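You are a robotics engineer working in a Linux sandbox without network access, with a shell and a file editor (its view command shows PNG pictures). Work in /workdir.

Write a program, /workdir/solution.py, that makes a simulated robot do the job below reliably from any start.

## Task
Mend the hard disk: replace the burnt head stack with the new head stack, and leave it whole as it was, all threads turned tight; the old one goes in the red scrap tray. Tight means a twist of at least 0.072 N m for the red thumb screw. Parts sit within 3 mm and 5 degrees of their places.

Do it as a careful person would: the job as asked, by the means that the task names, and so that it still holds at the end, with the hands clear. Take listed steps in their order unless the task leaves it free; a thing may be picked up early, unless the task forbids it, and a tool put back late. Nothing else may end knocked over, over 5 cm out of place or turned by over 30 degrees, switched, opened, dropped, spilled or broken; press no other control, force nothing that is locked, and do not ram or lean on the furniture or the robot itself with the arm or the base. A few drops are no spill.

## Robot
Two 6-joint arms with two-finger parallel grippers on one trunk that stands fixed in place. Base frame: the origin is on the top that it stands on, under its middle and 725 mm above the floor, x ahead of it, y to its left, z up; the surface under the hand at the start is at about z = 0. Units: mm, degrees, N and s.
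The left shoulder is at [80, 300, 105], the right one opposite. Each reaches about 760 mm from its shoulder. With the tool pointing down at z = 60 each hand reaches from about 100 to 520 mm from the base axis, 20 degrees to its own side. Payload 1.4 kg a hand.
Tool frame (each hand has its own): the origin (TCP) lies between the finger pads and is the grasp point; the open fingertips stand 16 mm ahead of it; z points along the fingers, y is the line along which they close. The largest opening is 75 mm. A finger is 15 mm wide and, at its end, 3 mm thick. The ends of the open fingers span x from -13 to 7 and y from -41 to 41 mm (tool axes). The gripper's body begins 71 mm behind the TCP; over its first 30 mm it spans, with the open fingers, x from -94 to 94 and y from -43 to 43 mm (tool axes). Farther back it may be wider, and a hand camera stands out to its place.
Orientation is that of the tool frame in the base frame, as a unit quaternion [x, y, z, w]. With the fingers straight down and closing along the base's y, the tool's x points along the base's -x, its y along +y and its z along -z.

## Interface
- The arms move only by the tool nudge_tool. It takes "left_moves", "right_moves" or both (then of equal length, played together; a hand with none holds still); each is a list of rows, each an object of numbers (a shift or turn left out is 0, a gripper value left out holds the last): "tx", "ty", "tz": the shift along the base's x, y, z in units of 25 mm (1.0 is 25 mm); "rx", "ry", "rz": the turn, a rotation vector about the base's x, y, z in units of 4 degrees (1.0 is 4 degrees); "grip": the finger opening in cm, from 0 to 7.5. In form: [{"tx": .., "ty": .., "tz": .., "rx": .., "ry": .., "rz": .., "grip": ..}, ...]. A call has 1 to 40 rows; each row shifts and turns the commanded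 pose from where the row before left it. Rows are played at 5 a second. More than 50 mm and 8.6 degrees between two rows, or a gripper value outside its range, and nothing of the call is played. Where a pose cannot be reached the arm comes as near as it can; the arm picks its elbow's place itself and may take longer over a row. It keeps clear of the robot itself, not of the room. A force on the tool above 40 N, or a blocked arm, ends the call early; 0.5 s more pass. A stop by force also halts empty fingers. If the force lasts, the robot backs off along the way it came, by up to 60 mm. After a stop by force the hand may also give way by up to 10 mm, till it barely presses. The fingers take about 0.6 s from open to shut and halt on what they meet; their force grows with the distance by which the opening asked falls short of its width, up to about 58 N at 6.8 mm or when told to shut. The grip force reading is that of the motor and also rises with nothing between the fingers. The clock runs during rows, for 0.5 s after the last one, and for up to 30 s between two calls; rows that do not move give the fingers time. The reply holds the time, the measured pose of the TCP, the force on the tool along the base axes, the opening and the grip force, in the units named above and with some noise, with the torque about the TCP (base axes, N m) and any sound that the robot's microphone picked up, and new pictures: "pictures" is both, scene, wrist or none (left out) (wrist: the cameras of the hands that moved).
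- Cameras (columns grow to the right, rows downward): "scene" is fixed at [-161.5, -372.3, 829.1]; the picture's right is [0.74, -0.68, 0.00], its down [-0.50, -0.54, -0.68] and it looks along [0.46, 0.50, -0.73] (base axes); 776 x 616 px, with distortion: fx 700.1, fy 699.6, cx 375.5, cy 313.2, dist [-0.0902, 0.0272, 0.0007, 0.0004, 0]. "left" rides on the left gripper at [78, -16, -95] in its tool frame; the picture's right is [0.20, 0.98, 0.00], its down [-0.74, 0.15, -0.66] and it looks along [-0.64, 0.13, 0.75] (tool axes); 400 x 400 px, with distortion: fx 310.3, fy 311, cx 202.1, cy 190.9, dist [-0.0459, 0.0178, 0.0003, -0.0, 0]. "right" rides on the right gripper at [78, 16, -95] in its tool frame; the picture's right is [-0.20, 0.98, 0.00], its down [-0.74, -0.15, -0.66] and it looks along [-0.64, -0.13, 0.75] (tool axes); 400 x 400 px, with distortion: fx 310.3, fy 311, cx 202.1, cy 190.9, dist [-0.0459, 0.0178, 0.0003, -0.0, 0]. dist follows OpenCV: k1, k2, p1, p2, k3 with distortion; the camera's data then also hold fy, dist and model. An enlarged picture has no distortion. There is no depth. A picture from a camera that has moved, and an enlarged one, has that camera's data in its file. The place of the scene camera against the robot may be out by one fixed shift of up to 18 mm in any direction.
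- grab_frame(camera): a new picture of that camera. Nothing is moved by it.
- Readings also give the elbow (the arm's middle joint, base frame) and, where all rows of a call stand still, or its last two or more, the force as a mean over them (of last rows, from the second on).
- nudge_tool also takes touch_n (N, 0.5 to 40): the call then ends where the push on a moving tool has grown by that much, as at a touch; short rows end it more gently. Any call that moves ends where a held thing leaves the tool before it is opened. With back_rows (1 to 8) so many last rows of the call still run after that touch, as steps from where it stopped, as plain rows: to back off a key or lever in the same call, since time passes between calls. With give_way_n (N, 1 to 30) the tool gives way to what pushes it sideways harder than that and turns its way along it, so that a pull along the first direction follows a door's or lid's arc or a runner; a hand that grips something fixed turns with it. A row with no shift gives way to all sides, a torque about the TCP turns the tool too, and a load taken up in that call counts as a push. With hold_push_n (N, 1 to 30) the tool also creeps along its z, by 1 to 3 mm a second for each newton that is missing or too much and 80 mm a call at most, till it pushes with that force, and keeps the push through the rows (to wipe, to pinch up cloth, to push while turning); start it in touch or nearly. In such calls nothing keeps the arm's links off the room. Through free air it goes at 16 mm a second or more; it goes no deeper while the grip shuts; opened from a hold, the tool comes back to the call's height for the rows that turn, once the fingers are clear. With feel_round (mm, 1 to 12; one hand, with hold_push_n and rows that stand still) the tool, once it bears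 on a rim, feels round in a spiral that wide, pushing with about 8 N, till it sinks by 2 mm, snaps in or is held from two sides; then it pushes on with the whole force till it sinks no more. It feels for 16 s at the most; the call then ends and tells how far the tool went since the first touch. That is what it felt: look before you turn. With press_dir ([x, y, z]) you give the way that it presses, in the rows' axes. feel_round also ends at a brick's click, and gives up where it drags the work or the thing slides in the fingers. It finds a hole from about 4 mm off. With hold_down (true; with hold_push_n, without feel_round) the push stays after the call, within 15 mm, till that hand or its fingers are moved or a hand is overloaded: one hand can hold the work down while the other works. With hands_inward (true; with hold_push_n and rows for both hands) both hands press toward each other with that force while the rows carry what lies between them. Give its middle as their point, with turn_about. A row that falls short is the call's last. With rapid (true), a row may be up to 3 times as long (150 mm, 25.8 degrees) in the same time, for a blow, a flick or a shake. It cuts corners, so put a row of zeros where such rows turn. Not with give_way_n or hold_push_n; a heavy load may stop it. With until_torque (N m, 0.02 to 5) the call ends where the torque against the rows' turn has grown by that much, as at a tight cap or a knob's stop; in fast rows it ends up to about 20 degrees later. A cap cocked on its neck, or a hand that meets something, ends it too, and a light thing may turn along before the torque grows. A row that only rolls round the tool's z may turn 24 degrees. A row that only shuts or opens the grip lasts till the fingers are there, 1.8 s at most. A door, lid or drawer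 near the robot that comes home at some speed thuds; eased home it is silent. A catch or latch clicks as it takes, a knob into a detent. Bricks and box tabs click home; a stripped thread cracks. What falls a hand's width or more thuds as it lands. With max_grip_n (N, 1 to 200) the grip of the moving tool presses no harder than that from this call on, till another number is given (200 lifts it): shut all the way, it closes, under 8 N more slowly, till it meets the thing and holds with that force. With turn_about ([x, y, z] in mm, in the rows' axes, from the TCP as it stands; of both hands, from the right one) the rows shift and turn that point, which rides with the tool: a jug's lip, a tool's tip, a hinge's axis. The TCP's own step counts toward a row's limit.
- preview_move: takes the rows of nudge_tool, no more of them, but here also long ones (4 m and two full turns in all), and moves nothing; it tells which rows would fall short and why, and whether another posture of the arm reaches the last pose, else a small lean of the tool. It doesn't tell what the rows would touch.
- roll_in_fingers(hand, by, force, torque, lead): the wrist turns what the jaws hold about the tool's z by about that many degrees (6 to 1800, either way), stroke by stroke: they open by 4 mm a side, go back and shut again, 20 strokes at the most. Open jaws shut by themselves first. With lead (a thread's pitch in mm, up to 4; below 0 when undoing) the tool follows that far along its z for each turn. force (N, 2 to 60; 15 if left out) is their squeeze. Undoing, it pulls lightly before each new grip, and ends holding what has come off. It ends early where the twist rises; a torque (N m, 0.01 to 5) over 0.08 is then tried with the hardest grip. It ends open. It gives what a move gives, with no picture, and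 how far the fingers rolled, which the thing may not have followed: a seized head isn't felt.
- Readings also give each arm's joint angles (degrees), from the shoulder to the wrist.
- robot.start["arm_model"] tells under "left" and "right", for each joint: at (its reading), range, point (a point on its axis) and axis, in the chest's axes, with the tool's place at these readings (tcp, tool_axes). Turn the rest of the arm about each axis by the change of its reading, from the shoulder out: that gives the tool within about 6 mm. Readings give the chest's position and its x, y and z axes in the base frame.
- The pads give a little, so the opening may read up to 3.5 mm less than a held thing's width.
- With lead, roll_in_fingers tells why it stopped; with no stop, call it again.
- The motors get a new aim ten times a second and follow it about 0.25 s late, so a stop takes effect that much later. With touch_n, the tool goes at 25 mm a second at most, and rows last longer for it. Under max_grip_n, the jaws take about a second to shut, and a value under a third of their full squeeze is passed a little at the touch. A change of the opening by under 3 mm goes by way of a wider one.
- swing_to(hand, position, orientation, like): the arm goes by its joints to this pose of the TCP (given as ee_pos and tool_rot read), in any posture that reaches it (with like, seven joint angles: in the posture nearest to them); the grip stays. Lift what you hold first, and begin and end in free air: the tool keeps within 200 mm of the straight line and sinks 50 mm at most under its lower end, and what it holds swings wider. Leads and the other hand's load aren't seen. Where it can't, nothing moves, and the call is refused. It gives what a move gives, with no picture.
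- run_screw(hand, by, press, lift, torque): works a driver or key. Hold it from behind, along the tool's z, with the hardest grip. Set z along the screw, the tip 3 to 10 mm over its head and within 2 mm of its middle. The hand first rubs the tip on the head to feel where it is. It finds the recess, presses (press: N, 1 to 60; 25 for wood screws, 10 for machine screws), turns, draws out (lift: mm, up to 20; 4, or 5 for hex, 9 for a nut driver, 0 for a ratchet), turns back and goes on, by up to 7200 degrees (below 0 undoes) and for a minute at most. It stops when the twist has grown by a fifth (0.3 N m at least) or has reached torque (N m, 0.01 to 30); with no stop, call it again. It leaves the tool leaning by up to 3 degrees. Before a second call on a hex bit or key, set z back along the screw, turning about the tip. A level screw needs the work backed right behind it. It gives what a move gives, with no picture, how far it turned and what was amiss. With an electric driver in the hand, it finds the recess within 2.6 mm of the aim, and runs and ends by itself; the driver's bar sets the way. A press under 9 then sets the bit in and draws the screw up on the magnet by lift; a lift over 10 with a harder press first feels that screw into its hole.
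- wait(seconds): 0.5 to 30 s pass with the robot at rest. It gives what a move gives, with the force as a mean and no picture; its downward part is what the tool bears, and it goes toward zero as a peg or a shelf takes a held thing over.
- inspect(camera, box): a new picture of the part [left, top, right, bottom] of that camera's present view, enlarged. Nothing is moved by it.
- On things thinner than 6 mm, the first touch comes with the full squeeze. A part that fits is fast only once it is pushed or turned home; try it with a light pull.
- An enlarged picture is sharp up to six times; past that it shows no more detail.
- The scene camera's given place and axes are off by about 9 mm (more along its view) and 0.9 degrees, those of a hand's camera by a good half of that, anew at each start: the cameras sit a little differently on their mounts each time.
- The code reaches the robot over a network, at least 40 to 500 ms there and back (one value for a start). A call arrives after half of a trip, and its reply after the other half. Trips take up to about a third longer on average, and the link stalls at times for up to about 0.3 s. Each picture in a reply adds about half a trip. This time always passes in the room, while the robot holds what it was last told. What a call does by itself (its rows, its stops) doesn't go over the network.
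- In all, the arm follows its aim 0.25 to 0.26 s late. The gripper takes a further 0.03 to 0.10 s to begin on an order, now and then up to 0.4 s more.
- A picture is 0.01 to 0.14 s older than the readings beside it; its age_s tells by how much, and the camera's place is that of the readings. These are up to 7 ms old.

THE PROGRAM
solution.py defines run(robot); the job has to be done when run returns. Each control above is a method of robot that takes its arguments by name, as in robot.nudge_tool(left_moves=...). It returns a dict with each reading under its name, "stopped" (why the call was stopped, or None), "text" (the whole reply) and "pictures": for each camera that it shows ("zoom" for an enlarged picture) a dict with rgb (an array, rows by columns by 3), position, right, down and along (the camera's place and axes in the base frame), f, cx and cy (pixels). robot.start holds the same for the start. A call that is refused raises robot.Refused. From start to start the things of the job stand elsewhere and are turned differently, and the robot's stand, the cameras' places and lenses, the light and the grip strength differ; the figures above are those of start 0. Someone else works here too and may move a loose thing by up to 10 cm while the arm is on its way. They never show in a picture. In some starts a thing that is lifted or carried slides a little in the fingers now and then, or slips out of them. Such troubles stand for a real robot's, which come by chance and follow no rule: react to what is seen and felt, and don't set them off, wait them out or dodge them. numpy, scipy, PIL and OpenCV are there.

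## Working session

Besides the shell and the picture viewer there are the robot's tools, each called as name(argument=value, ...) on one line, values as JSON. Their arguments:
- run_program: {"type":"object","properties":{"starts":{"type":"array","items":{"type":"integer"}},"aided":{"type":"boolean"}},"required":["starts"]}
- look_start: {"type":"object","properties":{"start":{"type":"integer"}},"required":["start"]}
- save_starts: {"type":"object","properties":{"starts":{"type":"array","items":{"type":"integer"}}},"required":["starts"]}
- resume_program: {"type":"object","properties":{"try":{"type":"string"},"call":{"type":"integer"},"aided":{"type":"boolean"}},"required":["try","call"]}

Start 0 reads:
clock: 0.0
left_ee_pos: [397.4, 292.9, 112.3]
left_tool_rot: [-0.003, 1.0, -0.008, -0.006]
left_wrist_force: [0.1, -0.3, 0.7]
left_ft_torque: [-0.04, 0.01, 0.0]
left_opening: 75.1
left_grasp_force: 0.1
left_joint angles: [0.6, 25.1, 0.0, 76.8, 78.7, 89.1, 0.9]
left_elbow: [191.9, 299.0, 344.0]
right_ee_pos: [398.8, -294.4, 121.3]
right_tool_rot: [0.003, 1.0, 0.006, -0.008]
right_wrist_force: [-0.5, -0.2, 0.6]
right_ft_torque: [0.01, -0.03, 0.0]
right_opening: 75.1
right_grasp_force: 0.0
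right_joint angles: [0.5, 25.8, 0.0, 73.8, 81.3, 89.3, 0.8]
right_elbow: [194.9, -298.9, 342.9]
chest position: [-0.1, -0.0, 105.1]
chest axes: [[1.0, 0.0, 0.0], [0.0, 1.0, 0.0], [0.0, 0.0, 1.0]]
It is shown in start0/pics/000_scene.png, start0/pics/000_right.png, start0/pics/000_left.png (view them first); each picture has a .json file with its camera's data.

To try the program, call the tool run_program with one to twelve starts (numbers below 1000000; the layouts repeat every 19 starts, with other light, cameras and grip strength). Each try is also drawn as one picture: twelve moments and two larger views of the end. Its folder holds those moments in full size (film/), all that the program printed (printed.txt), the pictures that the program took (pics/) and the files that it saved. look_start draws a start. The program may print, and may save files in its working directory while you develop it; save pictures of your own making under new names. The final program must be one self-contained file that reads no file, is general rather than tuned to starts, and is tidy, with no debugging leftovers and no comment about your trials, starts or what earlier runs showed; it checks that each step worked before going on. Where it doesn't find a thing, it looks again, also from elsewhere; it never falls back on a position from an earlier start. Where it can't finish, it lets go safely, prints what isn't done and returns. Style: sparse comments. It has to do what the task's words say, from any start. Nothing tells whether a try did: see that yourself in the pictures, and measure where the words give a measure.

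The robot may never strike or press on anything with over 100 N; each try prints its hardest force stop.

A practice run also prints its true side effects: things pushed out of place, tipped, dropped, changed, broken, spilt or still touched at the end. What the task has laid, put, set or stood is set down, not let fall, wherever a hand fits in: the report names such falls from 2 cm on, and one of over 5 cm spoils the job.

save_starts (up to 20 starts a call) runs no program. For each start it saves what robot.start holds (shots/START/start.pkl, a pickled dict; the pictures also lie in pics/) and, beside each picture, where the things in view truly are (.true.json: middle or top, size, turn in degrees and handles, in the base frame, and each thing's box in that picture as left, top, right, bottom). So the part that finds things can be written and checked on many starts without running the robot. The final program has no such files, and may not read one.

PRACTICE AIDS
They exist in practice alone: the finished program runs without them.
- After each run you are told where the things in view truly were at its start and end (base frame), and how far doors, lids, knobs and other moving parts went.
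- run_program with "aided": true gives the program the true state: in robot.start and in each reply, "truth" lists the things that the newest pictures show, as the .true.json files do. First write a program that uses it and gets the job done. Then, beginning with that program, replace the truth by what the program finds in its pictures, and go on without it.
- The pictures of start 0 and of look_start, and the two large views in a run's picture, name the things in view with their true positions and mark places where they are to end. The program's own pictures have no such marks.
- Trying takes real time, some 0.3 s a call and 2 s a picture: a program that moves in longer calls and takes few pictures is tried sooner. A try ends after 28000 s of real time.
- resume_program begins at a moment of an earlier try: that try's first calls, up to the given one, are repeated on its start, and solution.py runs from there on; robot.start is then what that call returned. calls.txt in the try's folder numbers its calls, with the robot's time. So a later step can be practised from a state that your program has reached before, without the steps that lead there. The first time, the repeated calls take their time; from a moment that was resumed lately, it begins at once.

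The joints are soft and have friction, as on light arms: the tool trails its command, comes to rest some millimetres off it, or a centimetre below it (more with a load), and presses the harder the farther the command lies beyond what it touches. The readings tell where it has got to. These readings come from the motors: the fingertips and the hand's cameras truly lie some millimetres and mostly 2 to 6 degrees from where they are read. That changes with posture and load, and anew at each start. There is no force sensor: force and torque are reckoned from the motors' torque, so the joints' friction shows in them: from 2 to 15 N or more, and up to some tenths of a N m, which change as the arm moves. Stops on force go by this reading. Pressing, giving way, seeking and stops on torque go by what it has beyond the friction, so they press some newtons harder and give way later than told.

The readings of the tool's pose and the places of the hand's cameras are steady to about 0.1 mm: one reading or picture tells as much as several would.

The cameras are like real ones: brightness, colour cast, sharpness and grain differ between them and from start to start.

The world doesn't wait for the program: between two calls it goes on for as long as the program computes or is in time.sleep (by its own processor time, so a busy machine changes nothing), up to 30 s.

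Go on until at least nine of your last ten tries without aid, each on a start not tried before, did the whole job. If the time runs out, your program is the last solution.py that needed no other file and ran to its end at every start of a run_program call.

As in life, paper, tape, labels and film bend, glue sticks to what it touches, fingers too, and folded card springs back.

```bash
cd /workdir; ls -laR . | head -50; cat start0/pics/*.json; nproc; free -g; python3 -c "import cv2, scipy, numpy; print(cv2.__version__, scipy.__version__, numpy.__version__)"; pip list 2>/dev/null
```

```text
.:
total 16
drwxr-xr-x  4 agent agent 4096 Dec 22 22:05 .
drwxr-xr-x 22 root  root  4096 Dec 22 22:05 ..
drwxr-xr-x  2 agent agent 4096 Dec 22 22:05 pics
drwxr-xr-x  3 agent agent 4096 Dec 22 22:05 start0

./pics:
total 8
drwxr-xr-x 2 agent agent 4096 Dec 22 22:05 .
drwxr-xr-x 4 agent agent 4096 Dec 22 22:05 ..

./start0:
total 12
drwxr-xr-x 3 agent agent 4096 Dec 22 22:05 .
drwxr-xr-x 4 agent agent 4096 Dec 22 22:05 ..
drwxr-xr-x 2 agent agent 4096 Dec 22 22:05 pics

./start0/pics:
total 1128
drwxr-xr-x 2 agent agent   4096 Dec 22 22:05 .
drwxr-xr-x 3 agent agent   4096 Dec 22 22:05 ..
-rw-r--r-- 1 agent agent    269 Jan  1  1970 000_left.json
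-rw-r--r-- 1 agent agent 232791 Jan  1  1970 000_left.png
-rw-r--r-- 1 agent agent    273 Jan  1  1970 000_right.json
-rw-r--r-- 1 agent agent 221047 Jan  1  1970 000_right.png
-rw-r--r-- 1 agent agent    274 Jan  1  1970 000_scene.json
-rw-r--r-- 1 agent agent 679807 Jan  1  1970 000_scene.png
{"position": [320.7, 278.1, 209.2], "right": [-0.2081, 0.978, -0.0135], "down": [0.7456, 0.1675, 0.645], "along": [0.633, 0.1242, -0.7641], "f": 310.3, "cx": 202.1, "cy": 190.9, "fy": 311.0, "dist": [-0.0459, 0.0178, 0.0003, -0.0, 0], "model": "radial", "age_s": 0.045}{"position": [322.9, -280.2, 218.2], "right": [0.2077, 0.9781, 0.0084], "down": [0.7484, -0.1644, 0.6425], "along": [0.6298, -0.1272, -0.7662], "f": 310.3, "cx": 202.1, "cy": 190.9, "fy": 311.0, "dist": [-0.0459, 0.0178, 0.0003, -0.0, 0], "model": "radial", "age_s": 0.016}{"position": [-161.5, -372.3, 829.1], "right": [0.7356, -0.6774, 0.0], "down": [-0.4974, -0.5402, -0.6789], "along": [0.4598, 0.4994, -0.7343], "f": 700.1, "cx": 375.5, "cy": 313.2, "fy": 699.6, "dist": [-0.0902, 0.0272, 0.0007, 0.0004, 0], "model": "radial", "age_s": 0.02}2
               total        used        free      shared  buff/cache   available
Mem:               3           0           3           0           0           3
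Swap:              0           0           0
4.12.0 1.16.1 2.3.5
```

View /workdir/start0/pics/000_scene.png

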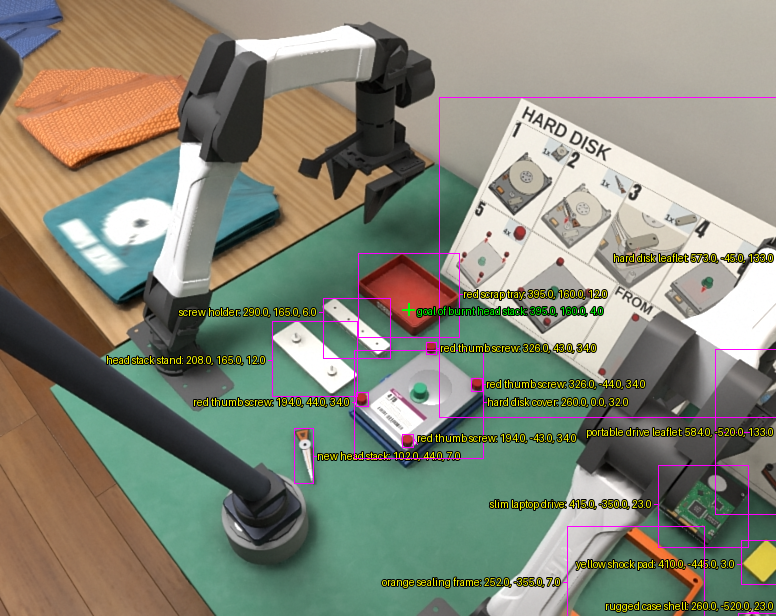

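View /workdir/start0/pics/000_right.png

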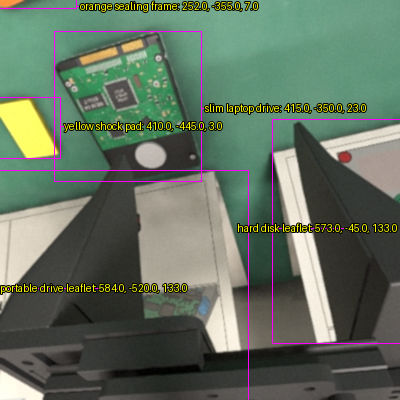

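View /workdir/start0/pics/000_left.png

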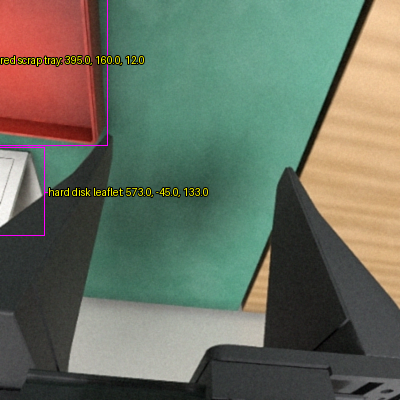

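save_starts(starts=[0,1,2,3,4,5,6,7,8,9,10,11,12,13,14,15,16,17,18,19])

```text
shots/0: start.pkl, pics/000_scene.true.json, pics/000_right.true.json, pics/000_left.true.json
shots/1: start.pkl, pics/000_scene.true.json, pics/000_right.true.json, pics/000_left.true.json
shots/2: start.pkl, pics/000_scene.true.json, pics/000_right.true.json, pics/000_left.true.json
shots/3: start.pkl, pics/000_scene.true.json, pics/000_right.true.json, pics/000_left.true.json
shots/4: start.pkl, pics/000_scene.true.json, pics/000_right.true.json, pics/000_left.true.json
shots/5: start.pkl, pics/000_scene.true.json, pics/000_right.true.json, pics/000_left.true.json
shots/6: start.pkl, pics/000_scene.true.json, pics/000_right.true.json, pics/000_left.true.json
shots/7: start.pkl, pics/000_scene.true.json, pics/000_right.true.json, pics/000_left.true.json
shots/8: start.pkl, pics/000_scene.true.json, pics/000_right.true.json, pics/000_left.true.json
shots/9: start.pkl, pics/000_scene.true.json, pics/000_right.true.json, pics/000_left.true.json
shots/10: start.pkl, pics/000_scene.true.json, pics/000_right.true.json, pics/000_left.true.json
shots/11: start.pkl, pics/000_scene.true.json, pics/000_right.true.json, pics/000_left.true.json
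shots/12: start.pkl, pics/000_scene.true.json, pics/000_right.true.json, pics/000_left.true.json
shots/13: start.pkl, pics/000_scene.true.json, pics/000_right.true.json, pics/000_left.true.json
shots/14: start.pkl, pics/000_scene.true.json, pics/000_right.true.json, pics/000_left.true.json
shots/15: start.pkl, pics/000_scene.true.json, pics/000_right.true.json, pics/000_left.true.json
shots/16: start.pkl, pics/000_scene.true.json, pics/000_right.true.json, pics/000_left.true.json
shots/17: start.pkl, pics/000_scene.true.json, pics/000_right.true.json, pics/000_left.true.json
shots/18: start.pkl, pics/000_scene.true.json, pics/000_right.true.json, pics/000_left.true.json
shots/19: start.pkl, pics/000_scene.true.json, pics/000_right.true.json, pics/000_left.true.json
```

```bash
cd /workdir; ls -R shots/0; cat shots/0/pics/000_scene.true.json; python3 -c "
import pickle
s=pickle.load(open('shots/0/start.pkl','rb'))
for k,v in s.items():
    if k=='pictures':
        for c,p in v.items(): print(c,{a:(b if a!='rgb' else b.shape) for a,b in p.items()})
    else: print(k,':',v)
"
```

```text
shots/0:
pics
start.pkl

shots/0/pics:
000_left.json
000_left.png
000_left.true.json
000_right.json
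000_right.png
000_right.true.json
000_scene.json
000_scene.png
000_scene.true.json
{"time_s": 0.0, "things": [{"name": "new head stack", "centre": [102.0, 44.0, 7.0], "size": [78.0, 39.0, 13.0], "yaw": 82.0, "tilt": 0, "foot_top_z": [0.0, 13.0], "box": [294, 428, 313, 483]}, {"name": "hard disk cover", "centre": [260.0, 0.0, 32.0], "size": [102.0, 147.0, 35.0], "yaw": -90.0, "tilt": 0, "foot_top_z": [14.0, 49.0], "box": [354, 350, 483, 458]}, {"name": "red thumb screw", "centre": [194.0, 44.0, 34.0], "size": [15.0, 15.0, 22.0], "yaw": -90.0, "tilt": 0, "foot_top_z": [23.0, 45.0], "box": [356, 392, 368, 406]}, {"name": "red thumb screw", "centre": [326.0, 43.0, 34.0], "size": [15.0, 15.0, 22.0], "yaw": -90.0, "tilt": 0, "foot_top_z": [23.0, 45.0], "box": [426, 342, 436, 354]}, {"name": "red thumb screw", "centre": [194.0, -43.0, 34.0], "size": [15.0, 15.0, 22.0], "yaw": -90.0, "tilt": 0, "foot_top_z": [23.0, 45.0], "box": [402, 434, 413, 447]}, {"name": "red thumb screw", "centre": [326.0, -44.0, 34.0], "size": [15.0, 15.0, 22.0], "yaw": -90.0, "tilt": 0, "foot_top_z": [23.0, 45.0], "box": [471, 378, 482, 391]}, {"name": "red scrap tray", "top": [395.0, 160.0, 4.0], "size": [120.0, 90.0], "yaw": -90.0}, {"name": "slim laptop drive", "centre": [415.0, -350.0, 23.0], "size": [70.0, 100.0, 10.0], "yaw": -90.0, "tilt": 0, "foot_top_z": [18.0, 28.0], "box": [658, 465, 748, 547]}, {"name": "red scrap tray", "centre": [395.0, 160.0, 12.0], "size": [130.0, 100.0, 24.0], "yaw": -90.0, "tilt": 0, "foot_top_z": [0.0, 24.0], "box": [358, 253, 459, 337]}, {"name": "yellow shock pad", "centre": [410.0, -445.0, 3.0], "size": [30.0, 50.0, 6.0], "yaw": -96.0, "tilt": 0, "foot_top_z": [0.0, 6.0], "box": [741, 540, 781, 584]}, {"name": "orange sealing frame", "centre": [252.0, -355.0, 7.0],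 "size": [108.0, 152.0, 13.0], "yaw": -88.0, "tilt": 0, "foot_top_z": [0.0, 13.0], "box": [567, 526, 704, 639]}, {"name": "screw holder", "centre": [290.0, 165.0, 6.0], "size": [128.0, 26.0, 12.0], "yaw": -90.0, "tilt": 0, "foot_top_z": [0.0, 12.0], "box": [323, 298, 390, 358]}, {"name": "head stack stand", "centre": [208.0, 165.0, 12.0], "size": [140.0, 50.0, 23.0], "yaw": -90.0, "tilt": 0, "foot_top_z": [0.0, 23.0], "box": [272, 321, 357, 396]}, {"name": "rugged case shell", "centre": [260.0, -520.0, 23.0], "size": [108.0, 152.0, 36.0], "yaw": -90.0, "tilt": 0, "foot_top_z": [5.0, 42.0], "box": [738, 613, 779, 634]}, {"name": "portable drive leaflet", "centre": [584.0, -520.0, 133.0], "size": [420.0, 193.0, 265.0], "yaw": -90.0, "tilt": 0, "foot_top_z": [0.0, 265.0], "box": [715, 349, 784, 514]}, {"name": "hard disk leaflet", "centre": [573.0, -45.0, 133.0], "size": [420.0, 193.0, 265.0], "yaw": -89.0, "tilt": 0, "foot_top_z": [0.0, 265.0], "box": [439, 97, 783, 417]}]}stopped : None
text : clock: 0.0
left_ee_pos: [397.4, 292.9, 112.3]
left_tool_rot: [-0.003, 1.0, -0.008, -0.006]
left_wrist_force: [0.1, -0.3, 0.7]
left_ft_torque: [-0.04, 0.01, 0.0]
left_opening: 75.1
left_grasp_force: 0.1
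left_joint angles: [0.6, 25.1, 0.0, 76.8, 78.7, 89.1, 0.9]
left_elbow: [191.9, 299.0, 344.0]
right_ee_pos: [398.8, -294.4, 121.3]
right_tool_rot: [0.003, 1.0, 0.006, -0.008]
right_wrist_force: [-0.5, -0.2, 0.6]
right_ft_torque: [0.01, -0.03, 0.0]
right_opening: 75.1
right_grasp_force: 0.0
right_joint angles: [0.5, 25.8, 0.0, 73.8, 81.3, 89.3, 0.8]
right_elbow: [194.9, -298.9, 342.9]
chest position: [-0.1, -0.0, 105.1]
chest axes: [[1.0, 0.0, 0.0], [0.0, 1.0, 0.0], [0.0, 0.0, 1.0]]
clock : 0.0
left_ee_pos : [397.4, 292.9, 112.3]
left_tool_rot : [-0.003, 1.0, -0.008, -0.006]
left_wrist_force : [0.1, -0.3, 0.7]
left_ft_torque : [-0.04, 0.01, 0.0]
left_opening : 75.1
left_grasp_force : 0.1
left_joint angles : [0.6, 25.1, 0.0, 76.8, 78.7, 89.1, 0.9]
left_elbow : [191.9, 299.0, 344.0]
right_ee_pos : [398.8, -294.4, 121.3]
right_tool_rot : [0.003, 1.0, 0.006, -0.008]
right_wrist_force : [-0.5, -0.2, 0.6]
right_ft_torque : [0.01, -0.03, 0.0]
right_opening : 75.1
right_grasp_force : 0.0
right_joint angles : [0.5, 25.8, 0.0, 73.8, 81.3, 89.3, 0.8]
right_elbow : [194.9, -298.9, 342.9]
chest position : [-0.1, -0.0, 105.1]
chest axes : [[1.0, 0.0, 0.0], [0.0, 1.0, 0.0], [0.0, 0.0, 1.0]]
scene {'position': array([-161.5, -372.3,  829.1]), 'right': array([ 0.7356, -0.6774,  0.    ]), 'down': array([-0.4974, -0.5402, -0.6789]), 'along': array([ 0.4598,  0.4994, -0.7343]), 'f': 700.1, 'cx': 375.5, 'cy': 313.2, 'fy': 699.6, 'dist': array([-0.0902,  0.0272,  0.0007,  0.0004,  0.    ]), 'model': 'radial', 'age_s': 0.02, 'rgb': (616, 776, 3)}
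right {'position': array([ 322.9, -280.2,  218.2]), 'right': array([0.2077, 0.9781, 0.0084]), 'down': array([ 0.7484, -0.1644,  0.6425]), 'along': array([ 0.6298, -0.1272, -0.7662]), 'f': 310.3, 'cx': 202.1, 'cy': 190.9, 'fy': 311.0, 'dist': array([-0.0459,  0.0178,  0.0003, -0.    ,  0.    ]), 'model': 'radial', 'age_s': 0.016, 'rgb': (400, 400, 3)}
left {'position': array([320.7, 278.1, 209.2]), 'right': array([-0.2081,  0.978 , -0.0135]), 'down': array([0.7456, 0.1675, 0.645 ]), 'along': array([ 0.633 ,  0.1242, -0.7641]), 'f': 310.3, 'cx': 202.1, 'cy': 190.9, 'fy': 311.0, 'dist': array([-0.0459,  0.0178,  0.0003, -0.    ,  0.    ]), 'model': 'radial', 'age_s': 0.045, 'rgb': (400, 400, 3)}
arm_model : {'left': {'at': [0.64, 25.13, 0.0, 76.81, 78.72, 89.11, 0.89], 'range': [[-148.0, 173.0], [-88.0, 118.0], [0.0, 0.0], [2.0, 175.0], [-88.0, 88.0], [2.0, 178.0], [-118.0, 118.0]], 'point': [[60.0, 300.0, -40.9], [80.0, 299.8, 0.0], [80.0, 299.8, 0.0], [192.1, 298.5, 239.1], [444.2, 295.7, 247.1], [482.8, 295.3, 172.7], [442.9, 295.2, 137.8]], 'axis': [[0.0, 0.0, -1.0], [0.0111, 0.9999, 0.0], [0.0, 0.0, 0.0], [0.0111, 0.9999, 0.0], [0.0111, 0.9999, 0.0], [0.9999, -0.0111, -0.0113], [0.0115, 0.0153, 0.9998]], 'slides': [False, False, False, False, False, False, False], 'tcp': [397.4, 293.0, 7.3], 'tool_axes': [[-0.9999, -0.0044, 0.0116], [-0.0046, 0.9999, -0.0153], [-0.0115, -0.0153, -0.9998]]}, 'right': {'at': [0.46, 25.82, 0.0, 73.8, 81.29, 89.25, 0.78], 'range': [[-148.0, 173.0], [-88.0, 118.0], [0.0, 0.0], [2.0, 175.0], [-88.0, 88.0], [2.0, 178.0], [-118.0, 118.0]], 'point': [[60.0, -300.0, -40.9], [80.0, -299.8, 0.0], [80.0, -299.8, 0.0], [195.0, -298.9, 237.7], [446.6, -296.9, 255.9], [484.9, -296.6, 181.3], [444.8, -296.5, 146.6]], 'axis': [[0.0, 0.0, 1.0], [-0.008,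 1.0, 0.0], [0.0, 0.0, 0.0], [-0.008, 1.0, 0.0], [-0.008, 1.0, 0.0], [-0.9998, -0.008, 0.0159], [-0.016, 0.0129, -0.9998]], 'slides': [False, False, False, False, False, False, False], 'tcp': [398.7, -294.5, 16.3], 'tool_axes': [[-0.9999, 0.0057, 0.0161], [0.0059, 0.9999, 0.0128], [-0.016, 0.0129, -0.9998]]}}
```

```bash
cd /workdir; mkdir -p v; python3 -c "
import cv2,numpy as np
for k in range(4):
    ims=[cv2.imread(f'shots/{i}/pics/000_scene.png') for i in range(k*6,min(20,k*6+6))]
    for j,im in enumerate(ims): cv2.putText(im,str(k*6+j),(10,40),0,1.2,(0,0,255),2)
    while len(ims)<6: ims.append(ims[0]*0)
    cv2.imwrite(f'v/m{k}.jpg',np.vstack([np.hstack(ims[:3]),np.hstack(ims[3:])]))
"
```

```text
(no output)
```

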